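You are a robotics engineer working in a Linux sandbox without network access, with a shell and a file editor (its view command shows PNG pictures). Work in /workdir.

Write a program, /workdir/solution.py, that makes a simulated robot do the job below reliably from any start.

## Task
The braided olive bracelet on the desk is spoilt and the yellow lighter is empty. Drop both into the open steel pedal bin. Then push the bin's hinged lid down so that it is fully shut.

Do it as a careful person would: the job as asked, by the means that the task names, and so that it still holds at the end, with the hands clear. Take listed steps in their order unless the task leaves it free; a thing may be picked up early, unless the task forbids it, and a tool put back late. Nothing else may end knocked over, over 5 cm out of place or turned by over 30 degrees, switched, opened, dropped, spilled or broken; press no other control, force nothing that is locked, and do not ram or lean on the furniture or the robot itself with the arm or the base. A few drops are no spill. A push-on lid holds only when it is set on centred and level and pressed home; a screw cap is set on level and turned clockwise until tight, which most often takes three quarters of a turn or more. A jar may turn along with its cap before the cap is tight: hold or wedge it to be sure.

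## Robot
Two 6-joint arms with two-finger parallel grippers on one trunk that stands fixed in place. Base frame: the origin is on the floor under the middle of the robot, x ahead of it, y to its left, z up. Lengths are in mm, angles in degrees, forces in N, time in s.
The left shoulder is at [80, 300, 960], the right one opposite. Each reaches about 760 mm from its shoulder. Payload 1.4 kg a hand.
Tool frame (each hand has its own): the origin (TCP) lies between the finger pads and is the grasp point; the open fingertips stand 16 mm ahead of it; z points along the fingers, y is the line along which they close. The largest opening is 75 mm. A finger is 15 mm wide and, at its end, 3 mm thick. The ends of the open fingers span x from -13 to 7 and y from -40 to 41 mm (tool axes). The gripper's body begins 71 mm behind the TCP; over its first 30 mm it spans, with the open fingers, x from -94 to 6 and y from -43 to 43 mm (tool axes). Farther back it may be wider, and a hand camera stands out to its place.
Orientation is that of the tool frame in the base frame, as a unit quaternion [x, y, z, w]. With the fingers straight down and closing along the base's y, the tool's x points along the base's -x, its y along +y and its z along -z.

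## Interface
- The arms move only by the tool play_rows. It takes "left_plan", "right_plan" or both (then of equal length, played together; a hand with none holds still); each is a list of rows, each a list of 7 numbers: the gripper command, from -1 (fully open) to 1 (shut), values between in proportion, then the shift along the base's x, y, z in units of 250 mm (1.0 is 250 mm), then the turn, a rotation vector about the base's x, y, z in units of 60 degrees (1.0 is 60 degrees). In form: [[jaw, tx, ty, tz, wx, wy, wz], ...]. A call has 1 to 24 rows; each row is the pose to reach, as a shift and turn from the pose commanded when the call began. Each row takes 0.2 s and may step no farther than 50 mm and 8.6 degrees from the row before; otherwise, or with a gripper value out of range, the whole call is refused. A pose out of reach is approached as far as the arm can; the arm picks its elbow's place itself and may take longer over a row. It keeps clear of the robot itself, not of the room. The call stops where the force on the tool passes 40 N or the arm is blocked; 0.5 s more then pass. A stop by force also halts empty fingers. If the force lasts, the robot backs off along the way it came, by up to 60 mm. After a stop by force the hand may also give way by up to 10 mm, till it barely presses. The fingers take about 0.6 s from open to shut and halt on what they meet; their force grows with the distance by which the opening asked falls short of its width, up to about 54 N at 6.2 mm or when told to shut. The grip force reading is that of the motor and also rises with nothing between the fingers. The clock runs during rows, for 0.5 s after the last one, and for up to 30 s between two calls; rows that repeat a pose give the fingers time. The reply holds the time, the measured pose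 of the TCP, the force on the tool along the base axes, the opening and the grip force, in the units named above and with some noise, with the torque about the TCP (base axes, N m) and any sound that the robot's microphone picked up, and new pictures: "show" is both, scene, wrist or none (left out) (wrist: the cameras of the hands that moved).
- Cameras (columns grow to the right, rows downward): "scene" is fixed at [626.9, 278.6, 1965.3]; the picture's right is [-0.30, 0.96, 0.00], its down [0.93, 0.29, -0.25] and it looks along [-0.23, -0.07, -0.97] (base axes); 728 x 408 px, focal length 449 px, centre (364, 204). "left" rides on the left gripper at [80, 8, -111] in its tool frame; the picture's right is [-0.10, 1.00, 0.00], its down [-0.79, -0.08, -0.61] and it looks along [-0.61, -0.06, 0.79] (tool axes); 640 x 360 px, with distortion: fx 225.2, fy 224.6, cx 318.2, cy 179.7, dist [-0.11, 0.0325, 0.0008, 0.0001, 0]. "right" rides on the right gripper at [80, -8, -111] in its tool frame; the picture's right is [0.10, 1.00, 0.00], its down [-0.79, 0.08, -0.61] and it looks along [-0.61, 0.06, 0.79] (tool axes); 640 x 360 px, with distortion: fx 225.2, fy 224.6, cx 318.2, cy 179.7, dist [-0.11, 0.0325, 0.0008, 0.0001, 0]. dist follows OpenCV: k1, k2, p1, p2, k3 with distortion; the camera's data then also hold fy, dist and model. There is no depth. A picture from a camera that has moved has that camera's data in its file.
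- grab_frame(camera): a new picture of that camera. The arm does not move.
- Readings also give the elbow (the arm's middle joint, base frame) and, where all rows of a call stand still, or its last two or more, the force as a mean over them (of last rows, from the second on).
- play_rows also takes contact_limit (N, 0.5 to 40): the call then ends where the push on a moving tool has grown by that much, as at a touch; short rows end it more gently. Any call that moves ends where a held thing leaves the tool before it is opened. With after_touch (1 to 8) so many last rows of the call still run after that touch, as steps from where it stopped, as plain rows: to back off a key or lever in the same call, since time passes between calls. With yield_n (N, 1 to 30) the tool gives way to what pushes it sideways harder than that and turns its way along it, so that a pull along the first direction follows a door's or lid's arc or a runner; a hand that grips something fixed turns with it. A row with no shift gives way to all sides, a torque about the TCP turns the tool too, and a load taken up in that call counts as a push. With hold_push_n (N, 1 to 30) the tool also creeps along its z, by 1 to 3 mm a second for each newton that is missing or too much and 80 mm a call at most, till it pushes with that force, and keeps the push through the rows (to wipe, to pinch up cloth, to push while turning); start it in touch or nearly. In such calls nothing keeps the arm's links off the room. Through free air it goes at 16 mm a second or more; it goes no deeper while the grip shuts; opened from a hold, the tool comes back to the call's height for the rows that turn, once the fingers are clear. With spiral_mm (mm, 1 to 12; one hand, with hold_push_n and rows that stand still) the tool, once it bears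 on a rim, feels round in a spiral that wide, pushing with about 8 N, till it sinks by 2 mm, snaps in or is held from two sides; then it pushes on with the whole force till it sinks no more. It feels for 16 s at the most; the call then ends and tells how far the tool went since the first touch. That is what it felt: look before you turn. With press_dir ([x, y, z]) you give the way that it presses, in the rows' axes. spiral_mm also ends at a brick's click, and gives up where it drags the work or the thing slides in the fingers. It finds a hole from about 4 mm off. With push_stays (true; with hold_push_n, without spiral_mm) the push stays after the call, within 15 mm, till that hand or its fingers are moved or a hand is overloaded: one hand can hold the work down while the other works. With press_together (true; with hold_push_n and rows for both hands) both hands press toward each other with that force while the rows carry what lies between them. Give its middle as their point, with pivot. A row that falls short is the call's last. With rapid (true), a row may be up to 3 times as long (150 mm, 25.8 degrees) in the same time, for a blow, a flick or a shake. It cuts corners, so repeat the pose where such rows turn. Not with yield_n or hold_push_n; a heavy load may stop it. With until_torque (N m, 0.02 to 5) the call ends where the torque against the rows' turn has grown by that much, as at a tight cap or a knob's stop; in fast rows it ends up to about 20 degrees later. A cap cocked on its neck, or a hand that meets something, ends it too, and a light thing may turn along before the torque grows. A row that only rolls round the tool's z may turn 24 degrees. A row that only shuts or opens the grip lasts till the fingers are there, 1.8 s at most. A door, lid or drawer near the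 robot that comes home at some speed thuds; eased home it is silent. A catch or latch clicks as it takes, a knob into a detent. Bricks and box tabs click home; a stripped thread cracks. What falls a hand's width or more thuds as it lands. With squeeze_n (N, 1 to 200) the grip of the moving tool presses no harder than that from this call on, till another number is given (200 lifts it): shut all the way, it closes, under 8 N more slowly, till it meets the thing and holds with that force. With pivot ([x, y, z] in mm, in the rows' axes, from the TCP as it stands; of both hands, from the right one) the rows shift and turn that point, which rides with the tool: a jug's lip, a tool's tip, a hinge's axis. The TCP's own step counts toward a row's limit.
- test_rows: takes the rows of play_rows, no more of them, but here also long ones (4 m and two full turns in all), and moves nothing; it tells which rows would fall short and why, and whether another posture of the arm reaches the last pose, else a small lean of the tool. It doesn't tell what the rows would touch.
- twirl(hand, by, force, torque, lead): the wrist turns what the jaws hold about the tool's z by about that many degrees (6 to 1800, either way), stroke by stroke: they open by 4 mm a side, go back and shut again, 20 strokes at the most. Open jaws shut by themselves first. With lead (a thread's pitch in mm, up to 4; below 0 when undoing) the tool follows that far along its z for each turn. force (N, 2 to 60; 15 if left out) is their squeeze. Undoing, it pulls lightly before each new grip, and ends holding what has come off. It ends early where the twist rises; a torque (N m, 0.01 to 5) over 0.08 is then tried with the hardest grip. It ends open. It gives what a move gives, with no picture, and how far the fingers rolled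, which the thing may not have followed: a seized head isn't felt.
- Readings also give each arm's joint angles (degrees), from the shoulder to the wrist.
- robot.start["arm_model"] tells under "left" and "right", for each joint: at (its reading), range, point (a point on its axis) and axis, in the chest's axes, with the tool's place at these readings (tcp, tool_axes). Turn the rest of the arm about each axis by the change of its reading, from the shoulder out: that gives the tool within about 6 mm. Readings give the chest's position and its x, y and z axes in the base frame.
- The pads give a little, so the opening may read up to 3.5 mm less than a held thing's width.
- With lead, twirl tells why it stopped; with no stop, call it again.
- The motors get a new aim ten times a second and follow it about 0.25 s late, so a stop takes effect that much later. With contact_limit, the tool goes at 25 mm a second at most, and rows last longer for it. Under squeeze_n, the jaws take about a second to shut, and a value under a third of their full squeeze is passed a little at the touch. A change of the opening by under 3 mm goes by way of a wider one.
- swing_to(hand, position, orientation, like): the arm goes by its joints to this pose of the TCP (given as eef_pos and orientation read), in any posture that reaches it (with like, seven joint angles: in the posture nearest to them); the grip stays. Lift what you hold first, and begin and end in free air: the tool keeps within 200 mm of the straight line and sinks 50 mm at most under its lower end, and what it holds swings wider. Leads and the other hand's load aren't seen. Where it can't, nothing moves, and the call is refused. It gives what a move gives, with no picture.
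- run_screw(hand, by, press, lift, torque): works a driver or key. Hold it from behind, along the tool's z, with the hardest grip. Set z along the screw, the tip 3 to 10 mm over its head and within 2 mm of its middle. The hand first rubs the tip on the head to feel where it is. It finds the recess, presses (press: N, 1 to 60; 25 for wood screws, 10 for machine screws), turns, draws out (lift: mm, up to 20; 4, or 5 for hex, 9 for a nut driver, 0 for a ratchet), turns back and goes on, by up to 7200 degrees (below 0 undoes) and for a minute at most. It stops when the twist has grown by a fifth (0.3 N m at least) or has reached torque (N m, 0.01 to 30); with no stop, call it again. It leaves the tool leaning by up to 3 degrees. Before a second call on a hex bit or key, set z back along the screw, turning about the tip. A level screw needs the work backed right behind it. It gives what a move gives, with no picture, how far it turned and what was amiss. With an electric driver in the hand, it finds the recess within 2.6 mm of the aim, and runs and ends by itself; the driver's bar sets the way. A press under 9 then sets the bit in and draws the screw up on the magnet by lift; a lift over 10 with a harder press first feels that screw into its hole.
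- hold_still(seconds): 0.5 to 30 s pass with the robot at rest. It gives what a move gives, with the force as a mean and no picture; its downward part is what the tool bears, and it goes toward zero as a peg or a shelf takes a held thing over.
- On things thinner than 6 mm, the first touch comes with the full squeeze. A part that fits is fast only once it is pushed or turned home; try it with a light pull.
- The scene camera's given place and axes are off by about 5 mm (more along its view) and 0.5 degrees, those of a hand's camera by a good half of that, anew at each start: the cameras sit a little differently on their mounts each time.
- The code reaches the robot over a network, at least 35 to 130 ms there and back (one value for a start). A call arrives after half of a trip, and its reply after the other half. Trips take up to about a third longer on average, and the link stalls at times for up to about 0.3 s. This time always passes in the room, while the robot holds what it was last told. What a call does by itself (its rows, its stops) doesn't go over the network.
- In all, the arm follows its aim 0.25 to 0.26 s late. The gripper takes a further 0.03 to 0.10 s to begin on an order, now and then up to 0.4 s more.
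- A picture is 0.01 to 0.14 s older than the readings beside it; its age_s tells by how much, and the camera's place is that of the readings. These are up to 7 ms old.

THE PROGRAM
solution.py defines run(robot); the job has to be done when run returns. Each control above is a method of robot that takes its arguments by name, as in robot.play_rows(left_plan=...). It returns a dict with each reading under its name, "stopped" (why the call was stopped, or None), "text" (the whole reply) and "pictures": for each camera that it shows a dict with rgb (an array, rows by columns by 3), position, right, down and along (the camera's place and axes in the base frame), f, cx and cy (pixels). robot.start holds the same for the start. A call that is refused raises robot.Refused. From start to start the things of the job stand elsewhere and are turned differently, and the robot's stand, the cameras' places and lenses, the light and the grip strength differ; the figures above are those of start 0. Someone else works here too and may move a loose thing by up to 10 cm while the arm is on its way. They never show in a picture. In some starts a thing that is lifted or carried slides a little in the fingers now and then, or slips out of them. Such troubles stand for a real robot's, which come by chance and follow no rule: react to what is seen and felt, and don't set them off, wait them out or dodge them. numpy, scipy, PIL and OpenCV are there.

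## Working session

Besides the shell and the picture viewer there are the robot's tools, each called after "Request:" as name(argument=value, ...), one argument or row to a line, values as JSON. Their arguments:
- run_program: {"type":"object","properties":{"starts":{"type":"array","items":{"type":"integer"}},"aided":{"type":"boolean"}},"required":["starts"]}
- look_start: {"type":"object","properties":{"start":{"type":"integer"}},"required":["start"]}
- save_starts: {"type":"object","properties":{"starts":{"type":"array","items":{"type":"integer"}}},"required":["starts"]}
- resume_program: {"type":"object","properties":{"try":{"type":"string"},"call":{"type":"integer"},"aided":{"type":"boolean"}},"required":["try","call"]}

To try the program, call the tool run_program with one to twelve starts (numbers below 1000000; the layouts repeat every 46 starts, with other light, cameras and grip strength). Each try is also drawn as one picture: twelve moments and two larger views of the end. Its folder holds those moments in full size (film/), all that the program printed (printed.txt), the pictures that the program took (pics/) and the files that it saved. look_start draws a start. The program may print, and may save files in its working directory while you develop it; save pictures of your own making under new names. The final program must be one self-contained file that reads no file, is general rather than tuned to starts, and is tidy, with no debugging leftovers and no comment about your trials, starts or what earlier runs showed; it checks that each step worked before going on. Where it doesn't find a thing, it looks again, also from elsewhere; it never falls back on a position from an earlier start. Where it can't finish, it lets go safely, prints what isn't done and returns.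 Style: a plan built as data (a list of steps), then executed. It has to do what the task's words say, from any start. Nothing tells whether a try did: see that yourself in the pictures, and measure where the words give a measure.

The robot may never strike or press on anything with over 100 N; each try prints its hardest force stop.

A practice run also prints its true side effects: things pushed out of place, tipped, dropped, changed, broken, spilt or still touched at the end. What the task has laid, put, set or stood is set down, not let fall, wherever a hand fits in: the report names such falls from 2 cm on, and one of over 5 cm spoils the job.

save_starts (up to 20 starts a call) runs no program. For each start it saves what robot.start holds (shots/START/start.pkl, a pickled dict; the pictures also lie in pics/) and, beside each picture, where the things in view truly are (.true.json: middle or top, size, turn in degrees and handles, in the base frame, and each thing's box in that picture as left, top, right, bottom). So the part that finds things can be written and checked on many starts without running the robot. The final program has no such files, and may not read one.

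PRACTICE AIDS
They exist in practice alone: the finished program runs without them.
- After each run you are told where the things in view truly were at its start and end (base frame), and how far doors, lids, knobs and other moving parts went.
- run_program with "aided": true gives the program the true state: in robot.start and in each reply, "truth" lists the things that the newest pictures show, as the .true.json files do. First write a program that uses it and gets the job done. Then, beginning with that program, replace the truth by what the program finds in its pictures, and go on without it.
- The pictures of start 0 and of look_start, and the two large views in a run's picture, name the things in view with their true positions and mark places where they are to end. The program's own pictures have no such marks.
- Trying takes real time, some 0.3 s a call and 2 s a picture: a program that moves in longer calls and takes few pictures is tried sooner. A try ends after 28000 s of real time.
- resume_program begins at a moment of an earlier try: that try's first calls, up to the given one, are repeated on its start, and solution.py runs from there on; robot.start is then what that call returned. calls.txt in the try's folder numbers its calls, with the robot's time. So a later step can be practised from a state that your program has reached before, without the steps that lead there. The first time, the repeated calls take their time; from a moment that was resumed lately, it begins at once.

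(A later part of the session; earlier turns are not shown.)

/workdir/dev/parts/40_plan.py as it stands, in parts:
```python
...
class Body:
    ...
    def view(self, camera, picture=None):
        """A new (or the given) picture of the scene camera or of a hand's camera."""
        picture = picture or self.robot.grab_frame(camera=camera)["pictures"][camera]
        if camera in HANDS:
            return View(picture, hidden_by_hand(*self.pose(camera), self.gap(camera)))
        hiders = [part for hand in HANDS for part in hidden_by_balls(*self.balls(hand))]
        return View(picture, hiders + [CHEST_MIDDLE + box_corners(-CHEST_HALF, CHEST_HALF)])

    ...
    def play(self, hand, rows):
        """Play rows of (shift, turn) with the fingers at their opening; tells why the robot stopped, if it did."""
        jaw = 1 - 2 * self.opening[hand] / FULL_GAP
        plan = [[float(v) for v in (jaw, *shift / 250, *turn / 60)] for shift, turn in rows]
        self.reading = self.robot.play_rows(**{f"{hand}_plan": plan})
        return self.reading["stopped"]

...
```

Request:
run_program(
  starts=[340563,994908,159176,415002,683554,51631,76954,862168,562913,99702,384452,612097],
)

```text
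start 340563: the program ran to its end; ended at 123 s after 66 calls; force stops 0; side effects: none; picture: runs/019_start340563/film.png
truly, at the start (base frame, mm): olive bracelet with the bare white core middle [210.0, 630.0, 760.0], turned -45.0 degrees; pedal bin middle [587.0, 233.0, 652.0], turned -170.0 degrees; yellow lighter middle [296.0, 495.0, 756.0], turned 171.0 degrees; pedal bin lid middle [613.0, 88.0, 954.0], turned to 94.0 degrees (shut 0.0, open 94.0); lighter button middle [332.0, 496.0, 755.0], slid to -0.0 (shut 0.0, open 4.0); olive spool middle [304.0, 682.0, 818.0], turned -45.0 degrees
truly, at the end (base frame, mm): pedal bin middle [587.0, 233.0, 652.0], turned -170.0 degrees; yellow lighter middle [613.0, 205.0, 510.0], turned -99.0 degrees; pedal bin lid middle [587.0, 234.0, 843.0], turned to -0.0 degrees (shut 0.0, open 94.0); olive spool middle [304.0, 682.0, 818.0], turned -45.0 degrees; loose spool end middle [362.0, 668.0, 755.0]; cracked phone middle [54.0, 640.0, 754.0], turned -47.0 degrees
truly, parts that move: pedal bin lid turns from 0 (shut) to 94 (open) degrees: 94 at the start, -0 to 94 on the way, -0 at the end; lighter button slides from 0 (shut) to 4 (open) mm: -0 at the start, -0 to -0 on the way, -0 at the end
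Done: find the open bin.
Done: drop the olive bracelet into the bin.
Trying again: the yellow lighter is not where the hand was aiming.
Done: drop the yellow lighter into the bin.
Done: see that neither is left on the desk.
Done: push the bin's lid over.
Done: press the lid fully shut.
Done: take the hands clear.

start 994908: the program ran to its end; ended at 114 s after 62 calls; force stops 0; side effects: none; picture: runs/019_start994908/film.png
truly, at the start (base frame, mm): olive bracelet with the bare white core middle [544.0, 347.0, 760.0], turned -90.0 degrees; pedal bin middle [530.0, -200.0, 652.0], turned 145.0 degrees; yellow lighter middle [463.0, 64.0, 756.0], turned -134.0 degrees; pedal bin lid middle [445.0, -321.0, 954.0], turned to 94.0 degrees (shut 0.0, open 94.0); cracked phone middle [441.0, 465.0, 754.0], turned -92.0 degrees; bracelet tail middle [503.0, 465.0, 752.0]; cord offcut middle [587.0, 597.0, 752.0]; cord offcut middle [624.0, 593.0, 752.0]; olive spool middle [647.0, 317.0, 818.0], turned -90.0 degrees; loose spool end middle [678.0, 267.0, 755.0]; lighter button middle [484.0, 94.0, 755.0], slid to -0.0 (shut 0.0, open 4.0)
truly, at the end (base frame, mm): pedal bin middle [530.0, -200.0, 652.0], turned 145.0 degrees; yellow lighter middle [551.0, -269.0, 516.0], turned 121.0 degrees; pedal bin lid middle [531.0, -199.0, 843.0], turned to -0.0 degrees (shut 0.0, open 94.0); cracked phone middle [441.0, 465.0, 754.0], turned -92.0 degrees; olive spool middle [647.0, 317.0, 818.0], turned -90.0 degrees; loose spool end middle [678.0, 267.0, 755.0]
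truly, parts that move: pedal bin lid turns from 0 (shut) to 94 (open) degrees: 94 at the start, -0 to 94 on the way, -0 at the end; lighter button slides from 0 (shut) to 4 (open) mm: -0 at the start, -0 to -0 on the way, -0 at the end; pedal turns from 0 (shut) to 6 (open) degrees: -0 at the start, -0 to -0 on the way, -0 at the end
Done: find the open bin.
Done: drop the olive bracelet into the bin.
Done: drop the yellow lighter into the bin.
Done: see that neither is left on the desk.
Done: push the bin's lid over.
Done: press the lid fully shut.
Done: take the hands clear.

start 159176: the program ran to its end; ended at 131 s after 73 calls; force stops 0; side effects: none; picture: runs/019_start159176/film.png
truly, at the start (base frame, mm): olive bracelet with the bare white core middle [594.0, 397.0, 760.0], turned -90.0 degrees; pedal bin middle [580.0, -150.0, 652.0], turned 145.0 degrees; yellow lighter middle [554.0, 102.0, 756.0], turned 53.0 degrees; pedal bin lid middle [495.0, -271.0, 954.0], turned to 94.0 degrees (shut 0.0, open 94.0); cracked phone middle [491.0, 515.0, 754.0], turned -92.0 degrees; bracelet tail middle [553.0, 515.0, 752.0]; olive spool middle [697.0, 367.0, 818.0], turned -90.0 degrees
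truly, at the end (base frame, mm): pedal bin middle [580.0, -150.0, 652.0], turned 145.0 degrees; yellow lighter middle [616.0, -139.0, 520.0], turned -122.0 degrees; pedal bin lid middle [581.0, -149.0, 843.0], turned to -0.0 degrees (shut 0.0, open 94.0); cracked phone middle [491.0, 515.0, 754.0], turned -92.0 degrees; olive spool middle [697.0, 367.0, 818.0], turned -90.0 degrees
truly, parts that move: pedal bin lid turns from 0 (shut) to 94 (open) degrees: 94 at the start, -0 to 94 on the way, -0 at the end; lighter button slides from 0 (shut) to 4 (open) mm: -0 at the start, -0 to -0 on the way, -0 at the end; pedal turns from 0 (shut) to 6 (open) degrees: -0 at the start, -0 to -0 on the way, -0 at the end
Done: find the open bin.
Done: drop the olive bracelet into the bin.
Trying again: the yellow lighter is not where the hand was aiming.
Done: drop the yellow lighter into the bin.
Done: see that neither is left on the desk.
Done: push the bin's lid over.
Done: press the lid fully shut.
Done: take the hands clear.

start 415002: the program ran to its end; ended at 107 s after 61 calls; force stops 0; side effects: none; picture: runs/019_start415002/film.png
truly, at the start (base frame, mm): olive bracelet with the bare white core middle [494.0, 397.0, 760.0], turned -90.0 degrees; pedal bin middle [480.0, -150.0, 652.0], turned 145.0 degrees; yellow lighter middle [383.0, 175.0, 756.0], turned 85.0 degrees; pedal bin lid middle [395.0, -271.0, 954.0], turned to 94.0 degrees (shut 0.0, open 94.0); cracked phone middle [391.0, 515.0, 754.0], turned -92.0 degrees; bracelet tail middle [453.0, 515.0, 752.0]; cord offcut middle [537.0, 647.0, 752.0]; olive spool middle [597.0, 367.0, 818.0], turned -90.0 degrees; black chair middle [498.0, -215.0, 414.0], turned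 -180.0 degrees; lighter button middle [386.0, 138.0, 755.0], slid to -0.0 (shut 0.0, open 4.0)
truly, at the end (base frame, mm): pedal bin middle [480.0, -150.0, 652.0], turned 145.0 degrees; yellow lighter middle [525.0, -147.0, 520.0], turned 48.0 degrees; pedal bin lid middle [481.0, -149.0, 843.0], turned to -0.0 degrees (shut 0.0, open 94.0); cracked phone middle [391.0, 515.0, 754.0], turned -92.0 degrees; olive spool middle [597.0, 367.0, 818.0], turned -90.0 degrees
truly, parts that move: pedal bin lid turns from 0 (shut) to 94 (open) degrees: 94 at the start, -0 to 94 on the way, -0 at the end; lighter button slides from 0 (shut) to 4 (open) mm: -0 at the start, -0 to -0 on the way, -0 at the end; pedal turns from 0 (shut) to 6 (open) degrees: -0 at the start, -0 to -0 on the way, -0 at the end
Done: find the open bin.
Done: drop the olive bracelet into the bin.
Done: drop the yellow lighter into the bin.
Done: see that neither is left on the desk.
Done: push the bin's lid over.
Done: press the lid fully shut.
Done: take the hands clear.

start 683554: the program ran to its end; ended at 118 s after 66 calls; force stops 0; side effects: none; picture: runs/019_start683554/film.png
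truly, at the start (base frame, mm): olive bracelet with the bare white core middle [464.0, 306.0, 760.0], turned -171.0 degrees; pedal bin middle [480.0, -200.0, 652.0], turned 145.0 degrees; yellow lighter middle [583.0, 55.0, 756.0], turned 96.0 degrees; pedal bin lid middle [395.0, -321.0, 954.0], turned to 94.0 degrees (shut 0.0, open 94.0); olive spool middle [597.0, 317.0, 818.0], turned -90.0 degrees; cracked phone middle [391.0, 465.0, 754.0], turned -92.0 degrees; bracelet tail middle [573.0, 366.0, 752.0]; loose spool end middle [628.0, 267.0, 755.0]; lighter button middle [593.0, 20.0, 755.0], slid to -0.0 (shut 0.0, open 4.0); cord offcut middle [537.0, 597.0, 752.0]; cord offcut middle [574.0, 593.0, 752.0]; black chair middle [498.0, -265.0, 414.0], turned -180.0 degrees; pedal middle [566.0, -77.0, 519.0], turned to -0.0 degrees (shut 0.0, open 6.0)
truly, at the end (base frame, mm): pedal bin middle [480.0, -200.0, 652.0], turned 145.0 degrees; yellow lighter middle [515.0, -178.0, 520.0], turned 83.0 degrees; pedal bin lid middle [481.0, -199.0, 843.0], turned to -0.0 degrees (shut 0.0, open 94.0); cracked phone middle [391.0, 465.0, 754.0], turned -92.0 degrees; olive spool middle [597.0, 317.0, 818.0], turned -90.0 degrees; loose spool end middle [628.0, 267.0, 755.0]; cord offcut middle [537.0, 597.0, 752.0]
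truly, parts that move: pedal bin lid turns from 0 (shut) to 94 (open) degrees: 94 at the start, -0 to 94 on the way, -0 at the end; lighter button slides from 0 (shut) to 4 (open) mm: -0 at the start, -0 to -0 on the way, -0 at the end; pedal turns from 0 (shut) to 6 (open) degrees: -0 at the start, -0 to -0 on the way, -0 at the end
Done: find the open bin.
Done: drop the olive bracelet into the bin.
Done: drop the yellow lighter into the bin.
Done: see that neither is left on the desk.
Done: push the bin's lid over.
Done: press the lid fully shut.
Done: take the hands clear.

start 51631: the program ran to its end; ended at 100 s after 64 calls; force stops 0; side effects: none; picture: runs/019_start51631/film.png
truly, at the start (base frame, mm): olive bracelet with the bare white core middle [568.0, 340.0, 760.0], turned 93.0 degrees; pedal bin middle [580.0, -150.0, 652.0], turned 145.0 degrees; yellow lighter middle [682.0, 122.0, 756.0], turned 114.0 degrees; pedal bin lid middle [495.0, -271.0, 954.0], turned to 94.0 degrees (shut 0.0, open 94.0); cracked phone middle [491.0, 515.0, 754.0], turned -92.0 degrees; cord offcut middle [637.0, 647.0, 752.0]; olive spool middle [697.0, 367.0, 818.0], turned -90.0 degrees; bracelet tail middle [616.0, 225.0, 752.0]
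truly, at the end (base frame, mm): pedal bin middle [580.0, -150.0, 652.0], turned 145.0 degrees; yellow lighter middle [599.0, -131.0, 511.0], turned 137.0 degrees; pedal bin lid middle [581.0, -149.0, 843.0], turned to -0.0 degrees (shut 0.0, open 94.0); cracked phone middle [491.0, 515.0, 754.0], turned -92.0 degrees; olive spool middle [697.0, 367.0, 818.0], turned -90.0 degrees
truly, parts that move: pedal bin lid turns from 0 (shut) to 94 (open) degrees: 94 at the start, -0 to 94 on the way, -0 at the end; lighter button slides from 0 (shut) to 4 (open) mm: -0 at the start, -0 to -0 on the way, -0 at the end; pedal turns from 0 (shut) to 6 (open) degrees: -0 at the start, -0 to -0 on the way, -0 at the end
Done: find the open bin.
Done: drop the olive bracelet into the bin.
Done: drop the yellow lighter into the bin.
Done: see that neither is left on the desk.
Done: push the bin's lid over.
Done: press the lid fully shut.
Done: take the hands clear.

start 76954: the program ran to its end; ended at 106 s after 60 calls; force stops 0; side effects: none; picture: runs/019_start76954/film.png
truly, at the start (base frame, mm): olive bracelet with the bare white core middle [544.0, 347.0, 760.0], turned -90.0 degrees; pedal bin middle [530.0, -200.0, 652.0], turned 145.0 degrees; yellow lighter middle [543.0, 126.0, 756.0], turned 160.0 degrees; pedal bin lid middle [445.0, -321.0, 954.0], turned to 94.0 degrees (shut 0.0, open 94.0); cracked phone middle [441.0, 465.0, 754.0], turned -92.0 degrees; bracelet tail middle [503.0, 465.0, 752.0]; cord offcut middle [587.0, 597.0, 752.0]; cord offcut middle [624.0, 593.0, 752.0]; olive spool middle [647.0, 317.0, 818.0], turned -90.0 degrees; loose spool end middle [678.0, 267.0, 755.0]
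truly, at the end (base frame, mm): pedal bin middle [530.0, -200.0, 652.0], turned 145.0 degrees; yellow lighter middle [565.0, -266.0, 510.0], turned -112.0 degrees; pedal bin lid middle [531.0, -199.0, 843.0], turned to -0.0 degrees (shut 0.0, open 94.0); cracked phone middle [441.0, 465.0, 754.0], turned -92.0 degrees; olive spool middle [647.0, 317.0, 818.0], turned -90.0 degrees; loose spool end middle [678.0, 267.0, 755.0]
truly, parts that move: pedal bin lid turns from 0 (shut) to 94 (open) degrees: 94 at the start, -0 to 94 on the way, -0 at the end; lighter button slides from 0 (shut) to 4 (open) mm: -0 at the start, -0 to -0 on the way, -0 at the end; pedal turns from 0 (shut) to 6 (open) degrees: -0 at the start, -0 to -0 on the way, -0 at the end
Done: find the open bin.
Done: drop the olive bracelet into the bin.
Done: drop the yellow lighter into the bin.
Done: see that neither is left on the desk.
Done: push the bin's lid over.
Done: press the lid fully shut.
Done: take the hands clear.

start 862168: the program ran to its end; ended at 103 s after 57 calls; force stops 0; side effects: none; picture: runs/019_start862168/film.png
truly, at the start (base frame, mm): olive bracelet with the bare white core middle [494.0, 397.0, 760.0], turned -90.0 degrees; pedal bin middle [480.0, -150.0, 652.0], turned 145.0 degrees; yellow lighter middle [383.0, 175.0, 756.0], turned 85.0 degrees; pedal bin lid middle [395.0, -271.0, 954.0], turned to 94.0 degrees (shut 0.0, open 94.0); cracked phone middle [391.0, 515.0, 754.0], turned -92.0 degrees; bracelet tail middle [453.0, 515.0, 752.0]; olive spool middle [597.0, 367.0, 818.0], turned -90.0 degrees; loose spool end middle [628.0, 317.0, 755.0]; black chair middle [498.0, -215.0, 414.0], turned -180.0 degrees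; lighter button middle [386.0, 138.0, 755.0], slid to -0.0 (shut 0.0, open 4.0)
truly, at the end (base frame, mm): pedal bin middle [480.0, -150.0, 652.0], turned 145.0 degrees; yellow lighter middle [494.0, -245.0, 516.0], turned -2.0 degrees; pedal bin lid middle [481.0, -149.0, 843.0], turned to -0.0 degrees (shut 0.0, open 94.0); cracked phone middle [391.0, 515.0, 754.0], turned -92.0 degrees; olive spool middle [597.0, 367.0, 818.0], turned -90.0 degrees; loose spool end middle [628.0, 317.0, 755.0]
truly, parts that move: pedal bin lid turns from 0 (shut) to 94 (open) degrees: 94 at the start, -0 to 94 on the way, -0 at the end; lighter button slides from 0 (shut) to 4 (open) mm: -0 at the start, -0 to -0 on the way, -0 at the end; pedal turns from 0 (shut) to 6 (open) degrees: -0 at the start, -0 to -0 on the way, -0 at the end
Done: find the open bin.
Done: drop the olive bracelet into the bin.
Done: drop the yellow lighter into the bin.
Done: see that neither is left on the desk.
Done: push the bin's lid over.
Done: press the lid fully shut.
Done: take the hands clear.

start 562913: the program ran to its end; ended at 178 s after 113 calls; force stops 0; side effects: none; picture: runs/019_start562913/film.png
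truly, at the start (base frame, mm): olive bracelet with the bare white core middle [544.0, 347.0, 760.0], turned -90.0 degrees; pedal bin middle [530.0, -200.0, 652.0], turned 145.0 degrees; yellow lighter middle [526.0, 230.0, 756.0], turned 130.0 degrees; pedal bin lid middle [446.0, -320.0, 954.0], turned to 93.3 degrees (shut 0.0, open 94.0); cracked phone middle [441.0, 465.0, 754.0], turned -92.0 degrees; bracelet tail middle [503.0, 465.0, 752.0]; cord offcut middle [587.0, 597.0, 752.0]; cord offcut middle [624.0, 593.0, 752.0]; olive spool middle [647.0, 317.0, 818.0], turned -90.0 degrees; loose spool end middle [678.0, 267.0, 755.0]
truly, at the end (base frame, mm): pedal bin middle [530.0, -200.0, 652.0], turned 145.0 degrees; yellow lighter middle [574.0, -234.0, 516.0], turned 106.0 degrees; pedal bin lid middle [531.0, -199.0, 843.0], turned to -0.0 degrees (shut 0.0, open 94.0); cracked phone middle [441.0, 465.0, 754.0], turned -92.0 degrees; olive spool middle [647.0, 317.0, 818.0], turned -90.0 degrees
truly, parts that move: pedal bin lid turns from 0 (shut) to 94 (open) degrees: 93.3 at the start, -0 to 94 on the way, -0 at the end; pedal turns from 0 (shut) to 6 (open) degrees: -0 at the start, -0 to -0 on the way, -0 at the end; lighter button slides from 0 (shut) to 4 (open) mm: -0 at the start, -0 to -0 on the way, -0 at the end
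Done: find the open bin.
Done: drop the olive bracelet into the bin.
Trying again: the fingers have missed the yellow lighter.
The yellow lighter has slipped out of the fingers.
The yellow lighter has slipped out of the fingers.
Done: drop the yellow lighter into the bin.
Done: see that neither is left on the desk.
Done: push the bin's lid over.
Done: press the lid fully shut.
Done: take the hands clear.

start 99702: the program ran to its end; ended at 107 s after 60 calls; force stops 0; side effects: none; picture: runs/019_start99702/film.png
truly, at the start (base frame, mm): olive bracelet with the bare white core middle [544.0, 347.0, 760.0], turned -90.0 degrees; pedal bin middle [530.0, -200.0, 652.0], turned 145.0 degrees; yellow lighter middle [463.0, 64.0, 756.0], turned -134.0 degrees; pedal bin lid middle [445.0, -321.0, 954.0], turned to 94.0 degrees (shut 0.0, open 94.0); cracked phone middle [441.0, 465.0, 754.0], turned -92.0 degrees; bracelet tail middle [503.0, 465.0, 752.0]; cord offcut middle [587.0, 597.0, 752.0]; cord offcut middle [624.0, 593.0, 752.0]; olive spool middle [647.0, 317.0, 818.0], turned -90.0 degrees; loose spool end middle [678.0, 267.0, 755.0]; lighter button middle [484.0, 94.0, 755.0], slid to -0.0 (shut 0.0, open 4.0)
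truly, at the end (base frame, mm): pedal bin middle [530.0, -200.0, 652.0], turned 145.0 degrees; yellow lighter middle [564.0, -220.0, 510.0], turned -172.0 degrees; pedal bin lid middle [531.0, -199.0, 843.0], turned to -0.0 degrees (shut 0.0, open 94.0); cracked phone middle [441.0, 465.0, 754.0], turned -92.0 degrees; olive spool middle [647.0, 317.0, 818.0], turned -90.0 degrees
truly, parts that move: pedal bin lid turns from 0 (shut) to 94 (open) degrees: 94 at the start, -0 to 94 on the way, -0 at the end; lighter button slides from 0 (shut) to 4 (open) mm: -0 at the start, -0 to -0 on the way, -0 at the end; pedal turns from 0 (shut) to 6 (open) degrees: -0 at the start, -0 to -0 on the way, -0 at the end
Done: find the open bin.
Done: drop the olive bracelet into the bin.
Done: drop the yellow lighter into the bin.
Done: see that neither is left on the desk.
Done: push the bin's lid over.
Done: press the lid fully shut.
Done: take the hands clear.

start 384452: the program ran to its end; ended at 126 s after 69 calls; force stops 0; side effects: none; picture: runs/019_start384452/film.png
truly, at the start (base frame, mm): olive bracelet with the bare white core middle [494.0, 397.0, 760.0], turned -90.0 degrees; pedal bin middle [480.0, -150.0, 652.0], turned 145.0 degrees; yellow lighter middle [403.0, 144.0, 756.0], turned 88.0 degrees; pedal bin lid middle [395.0, -271.0, 954.0], turned to 94.0 degrees (shut 0.0, open 94.0); cracked phone middle [391.0, 515.0, 754.0], turned -92.0 degrees; bracelet tail middle [453.0, 515.0, 752.0]; olive spool middle [597.0, 367.0, 818.0], turned -90.0 degrees; black chair middle [498.0, -215.0, 414.0], turned -180.0 degrees; lighter button middle [408.0, 108.0, 755.0], slid to -0.0 (shut 0.0, open 4.0)
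truly, at the end (base frame, mm): pedal bin middle [480.0, -150.0, 652.0], turned 145.0 degrees; yellow lighter middle [492.0, -137.0, 521.0], turned 103.0 degrees; pedal bin lid middle [481.0, -149.0, 843.0], turned to -0.0 degrees (shut 0.0, open 94.0); cracked phone middle [391.0, 515.0, 754.0], turned -92.0 degrees; olive spool middle [597.0, 367.0, 818.0], turned -90.0 degrees
truly, parts that move: pedal bin lid turns from 0 (shut) to 94 (open) degrees: 94 at the start, -0 to 94 on the way, -0 at the end; lighter button slides from 0 (shut) to 4 (open) mm: -0 at the start, -0 to -0 on the way, -0 at the end; pedal turns from 0 (shut) to 6 (open) degrees: -0 at the start, -0 to -0 on the way, -0 at the end
Done: find the open bin.
Done: drop the olive bracelet into the bin.
Trying again: the yellow lighter is not where the hand was aiming.
Done: drop the yellow lighter into the bin.
Done: see that neither is left on the desk.
Done: push the bin's lid over.
Done: press the lid fully shut.
Done: take the hands clear.

start 612097: the program ran to its end; ended at 141 s after 90 calls; force stops 0; side effects: none; picture: runs/019_start612097/film.png
truly, at the start (base frame, mm): olive bracelet with the bare white core middle [489.0, 294.0, 760.0], turned 3.0 degrees; pedal bin middle [530.0, -200.0, 652.0], turned 145.0 degrees; yellow lighter middle [470.0, 39.0, 756.0], turned -178.0 degrees; pedal bin lid middle [445.0, -321.0, 954.0], turned to 94.0 degrees (shut 0.0, open 94.0); bracelet tail middle [378.0, 247.0, 744.0]; cracked phone middle [441.0, 465.0, 754.0], turned -92.0 degrees; olive spool middle [647.0, 317.0, 818.0], turned -90.0 degrees; lighter button middle [506.0, 47.0, 755.0], slid to -0.0 (shut 0.0, open 4.0); loose spool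 end middle [678.0, 267.0, 755.0]; cord offcut middle [587.0, 597.0, 752.0]; cord offcut middle [624.0, 593.0, 752.0]
truly, at the end (base frame, mm): pedal bin middle [530.0, -200.0, 652.0], turned 145.0 degrees; yellow lighter middle [507.0, -199.0, 520.0], turned -110.0 degrees; pedal bin lid middle [531.0, -199.0, 843.0], turned to -0.0 degrees (shut 0.0, open 94.0); cracked phone middle [441.0, 465.0, 754.0], turned -92.0 degrees; olive spool middle [647.0, 317.0, 818.0], turned -90.0 degrees; loose spool end middle [678.0, 267.0, 755.0]
truly, parts that move: pedal bin lid turns from 0 (shut) to 94 (open) degrees: 94 at the start, -0 to 94 on the way, -0 at the end; lighter button slides from 0 (shut) to 4 (open) mm: -0 at the start, -0 to -0 on the way, -0 at the end; pedal turns from 0 (shut) to 6 (open) degrees: -0 at the start, -0 to -0 on the way, -0 at the end
Done: find the open bin.
Done: drop the olive bracelet into the bin.
Done: drop the yellow lighter into the bin.
Done: see that neither is left on the desk.
Done: push the bin's lid over.
Done: press the lid fully shut.
Done: take the hands clear.
```

```bash
cd /workdir/runs; ls 019_start562913 019_start562913/pics | head -80; cat 019_start562913/calls.txt | tr '\n' ';' | sed 's/play_rows/p/g; s/grab_frame/G/g'; echo; cat 019_start612097/calls.txt | tr '\n' ';' | sed 's/play_rows/p/g; s/grab_frame/G/g'; ls 019_start612097/pics | grep png | tr '\n' ' '
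```

```text
019_start562913:
calls.txt
film
film.png
pics
printed.txt
solution.py

019_start562913/pics:
000_left.json
000_left.png
000_right.json
000_right.png
000_scene.json
000_scene.png
001_scene.json
001_scene.png
002_scene.json
002_scene.png
003_scene.json
003_scene.png
007_left.json
007_left.png
009_left.json
009_left.png
022_scene.json
022_scene.png
026_scene.json
026_scene.png
028_left.json
028_left.png
033_scene.json
033_scene.png
034_scene.json
034_scene.png
037_left.json
037_left.png
039_left.json
039_left.png
051_scene.json
051_scene.png
053_left.json
053_left.png
054_scene.json
054_scene.png
056_left.json
056_left.png
059_left.json
059_left.png
069_scene.json
069_scene.png
071_scene.json
071_scene.png
073_left.json
073_left.png
074_scene.json
074_scene.png
078_left.json
078_left.png
080_left.json
080_left.png
090_scene.json
090_scene.png
092_scene.json
092_scene.png
094_left.json
094_left.png
097_left.json
097_left.png
100_left.json
100_left.png
110_scene.json
110_scene.png
113_scene.json
113_scene.png
115_scene.json
115_scene.png
117_scene.json
117_scene.png
118_scene.json
1 0.1 s G;2 0.5 s G;3 0.8 s G;4 5.0 s p;5 9.1 s p;6 9.1 s G;7 12.3 s p;8 12.4 s G;9 14.2 s p;10 15.4 s p;11 16.5 s p;12 17.7 s p;13 18.8 s p;14 20.0 s p;15 21.7 s p;16 23.5 s p;17 25.1 s p;18 25.1 s G;19 33.4 s p;20 34.2 s p;21 34.2 s G;22 35.7 s p;23 35.8 s G;24 37.4 s p;25 38.8 s p;26 40.1 s p;27 40.2 s G;28 41.3 s G;29 46.9 s p;30 47.0 s G;31 49.9 s p;32 49.9 s G;33 51.5 s p;34 52.6 s p;35 53.8 s p;36 54.9 s p;37 56.1 s p;38 57.4 s p;39 58.8 s p;40 60.5 s p;41 62.1 s p;42 62.1 s G;43 65.5 s p;44 65.5 s G;45 65.6 s G;46 70.6 s p;47 70.6 s G;48 74.1 s p;49 74.1 s G;50 75.5 s p;51 76.7 s p;52 77.8 s p;53 79.0 s p;54 80.3 s p;55 81.9 s p;56 83.5 s p;57 83.5 s G;58 85.0 s p;59 85.0 s G;60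 88.6 s p;61 88.7 s G;62 88.7 s G;63 93.2 s p;64 94.0 s p;65 94.0 s G;66 97.1 s p;67 97.2 s G;68 98.7 s p;69 99.8 s p;70 101.0 s p;71 102.1 s p;72 103.7 s p;73 105.2 s p;74 106.8 s p;75 106.8 s G;76 108.2 s p;77 108.3 s G;78 113.2 s p;79 113.2 s G;80 117.6 s p;81 117.6 s G;82 120.4 s p;83 121.2 s p;84 121.2 s G;85 122.7 s p;86 123.9 s p;87 125.0 s p;88 126.2 s p;89 127.8 s p;90 129.9 s p;91 131.6 s p;92 131.6 s G;93 139.0 s p;94 139.0 s G;95 140.7 s p;96 140.7 s G;97 146.0 s p;98 146.0 s G;99 147.0 s G;100 150.0 s p;101 154.1 s p;102 158.7 s p;103 159.6 s p;104 163.4 s p;105 163.5 s G;106 165.2 s p;107 168.2 s p;108 171.2 s p;109 172.3 s p;110 173.5 s p;111 174.8 s p;112 177.8 s p;113 177.9 s G;
1 0.1 s G;2 0.7 s G;3 1.0 s G;4 2.1 s G;5 4.3 s p;6 6.5 s p;7 6.7 s G;8 6.8 s G;9 8.8 s p;10 9.6 s p;11 9.7 s G;12 9.9 s G;13 12.0 s p;14 12.2 s G;15 12.3 s G;16 14.1 s p;17 14.2 s G;18 14.3 s G;19 17.2 s p;20 17.3 s G;21 20.2 s p;22 20.3 s G;23 23.2 s p;24 23.4 s G;25 26.7 s p;26 28.6 s p;27 28.7 s G;28 30.3 s p;29 30.4 s G;30 32.4 s p;31 33.7 s p;32 34.9 s p;33 36.1 s p;34 37.4 s p;35 38.8 s p;36 40.7 s p;37 42.7 s p;38 42.9 s G;39 50.7 s p;40 51.5 s p;41 51.7 s G;42 53.3 s p;43 53.5 s G;44 54.7 s G;45 55.9 s G;46 59.8 s p;47 64.1 s p;48 64.2 s G;49 64.4 s G;50 66.2 s p;51 66.3 s G;52 66.5 s G;53 74.0 s p;54 76.2 s p;55 76.3 s G;56 79.6 s p;57 79.7 s G;58 80.9 s p;59 81.0 s G;60 82.6 s p;61 83.9 s p;62 85.2 s p;63 86.4 s p;64 88.0 s p;65 89.7 s p;66 91.7 s p;67 91.8 s G;68 97.8 s p;69 98.7 s p;70 98.8 s G;71 100.5 s p;72 100.6 s G;73 105.9 s p;74 106.0 s G;75 107.1 s G;76 110.3 s p;77 114.8 s p;78 119.4 s p;79 120.5 s p;80 124.3 s p;81 124.5 s G;82 126.3 s p;83 129.4 s p;84 132.2 s p;85 133.4 s p;86 134.7 s p;87 135.9 s p;88 137.6 s p;89 140.7 s p;90 140.8 s G;000_left.png 000_right.png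 000_scene.png 001_scene.png 002_scene.png 003_scene.png 004_scene.png 007_left.png 008_scene.png 011_left.png 012_scene.png 014_left.png 015_scene.png 017_left.png 018_scene.png 020_left.png 023_left.png 025_left.png 029_left.png 031_left.png 042_scene.png 046_scene.png 048_scene.png 049_scene.png 050_scene.png 054_right.png 055_scene.png 057_right.png 058_scene.png 062_left.png 065_left.png 067_left.png 077_scene.png 081_scene.png 083_scene.png 085_scene.png 086_scene.png 094_scene.png 105_scene.png 
```

View /workdir/runs/019_start562913/film.png

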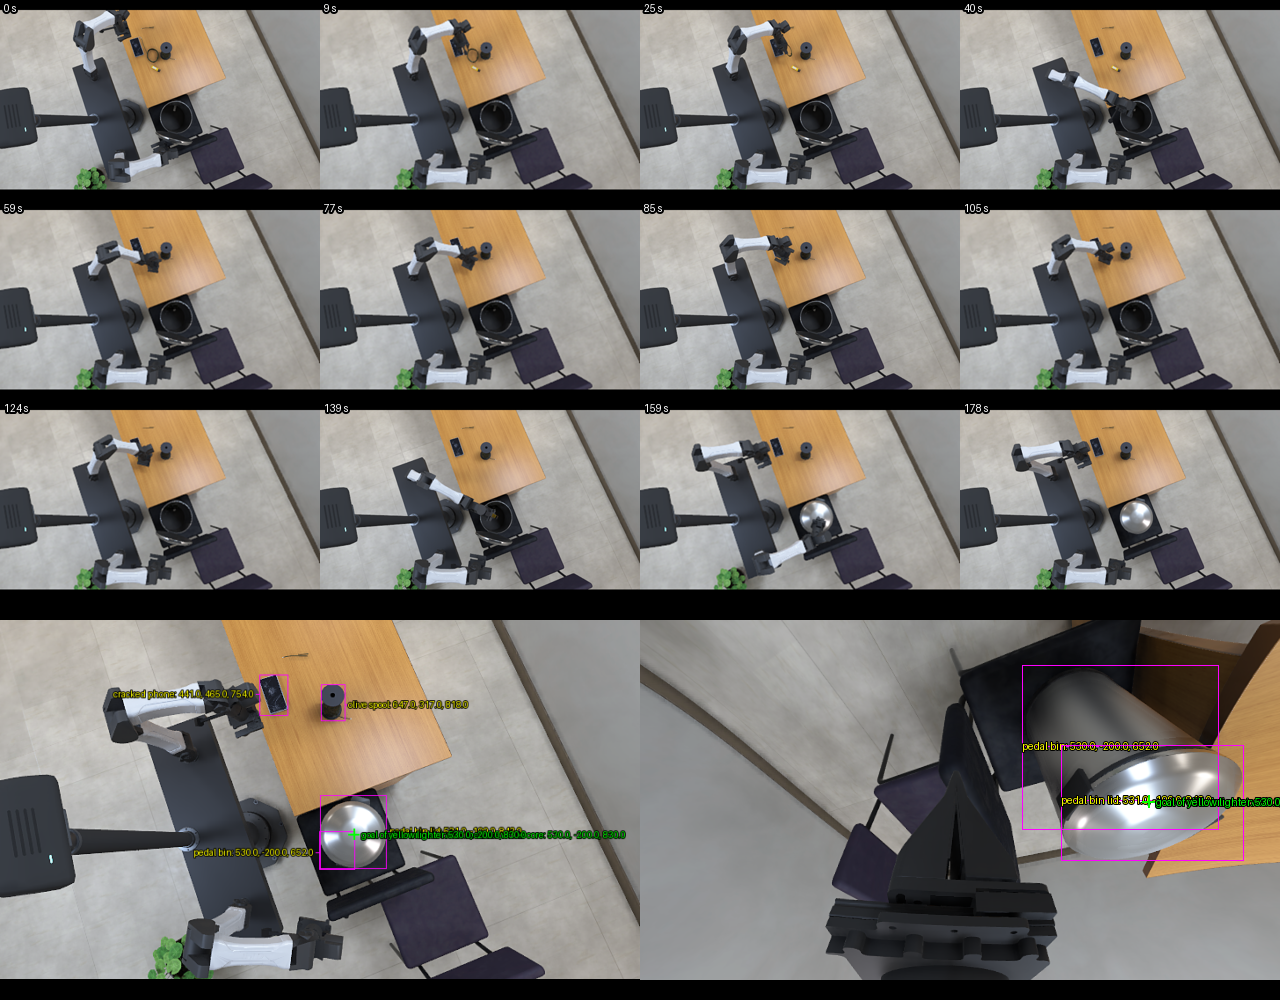

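```bash
cd /workdir; ls; ls runs | tail -20; ls runs/019_start340563 runs/019_start340563/pics; cat runs/019_start340563/printed.txt; wc solution.py
```

```text
dev
pics
runs
shots
solution.py
start0
view
018_start203
018_start219
018_start226
018_start227
018_start229
018_start233
018_start249
018_start265
019_start159176
019_start340563
019_start384452
019_start415002
019_start51631
019_start562913
019_start612097
019_start683554
019_start76954
019_start862168
019_start994908
019_start99702
runs/019_start340563:
calls.txt
film
film.png
pics
printed.txt
solution.py

runs/019_start340563/pics:
000_left.json
000_left.png
000_right.json
000_right.png
000_scene.json
000_scene.png
001_scene.json
001_scene.png
003_scene.json
003_scene.png
004_scene.json
004_scene.png
008_left.json
008_left.png
010_left.json
010_left.png
021_scene.json
021_scene.png
025_scene.json
025_scene.png
027_scene.json
027_scene.png
028_scene.json
028_scene.png
031_left.json
031_left.png
033_left.json
033_left.png
036_scene.json
036_scene.png
038_left.json
038_left.png
039_scene.json
039_scene.png
041_left.json
041_left.png
044_left.json
044_left.png
052_scene.json
052_scene.png
054_scene.json
054_scene.png
056_scene.json
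056_scene.png
059_scene.json
059_scene.png
060_scene.json
060_scene.png
067_scene.json
067_scene.png
080_scene.json
080_scene.png
Done: find the open bin.
Done: drop the olive bracelet into the bin.
Trying again: the yellow lighter is not where the hand was aiming.
Done: drop the yellow lighter into the bin.
Done: see that neither is left on the desk.
Done: push the bin's lid over.
Done: press the lid fully shut.
Done: take the hands clear.
 1396  8102 66965 solution.py
```

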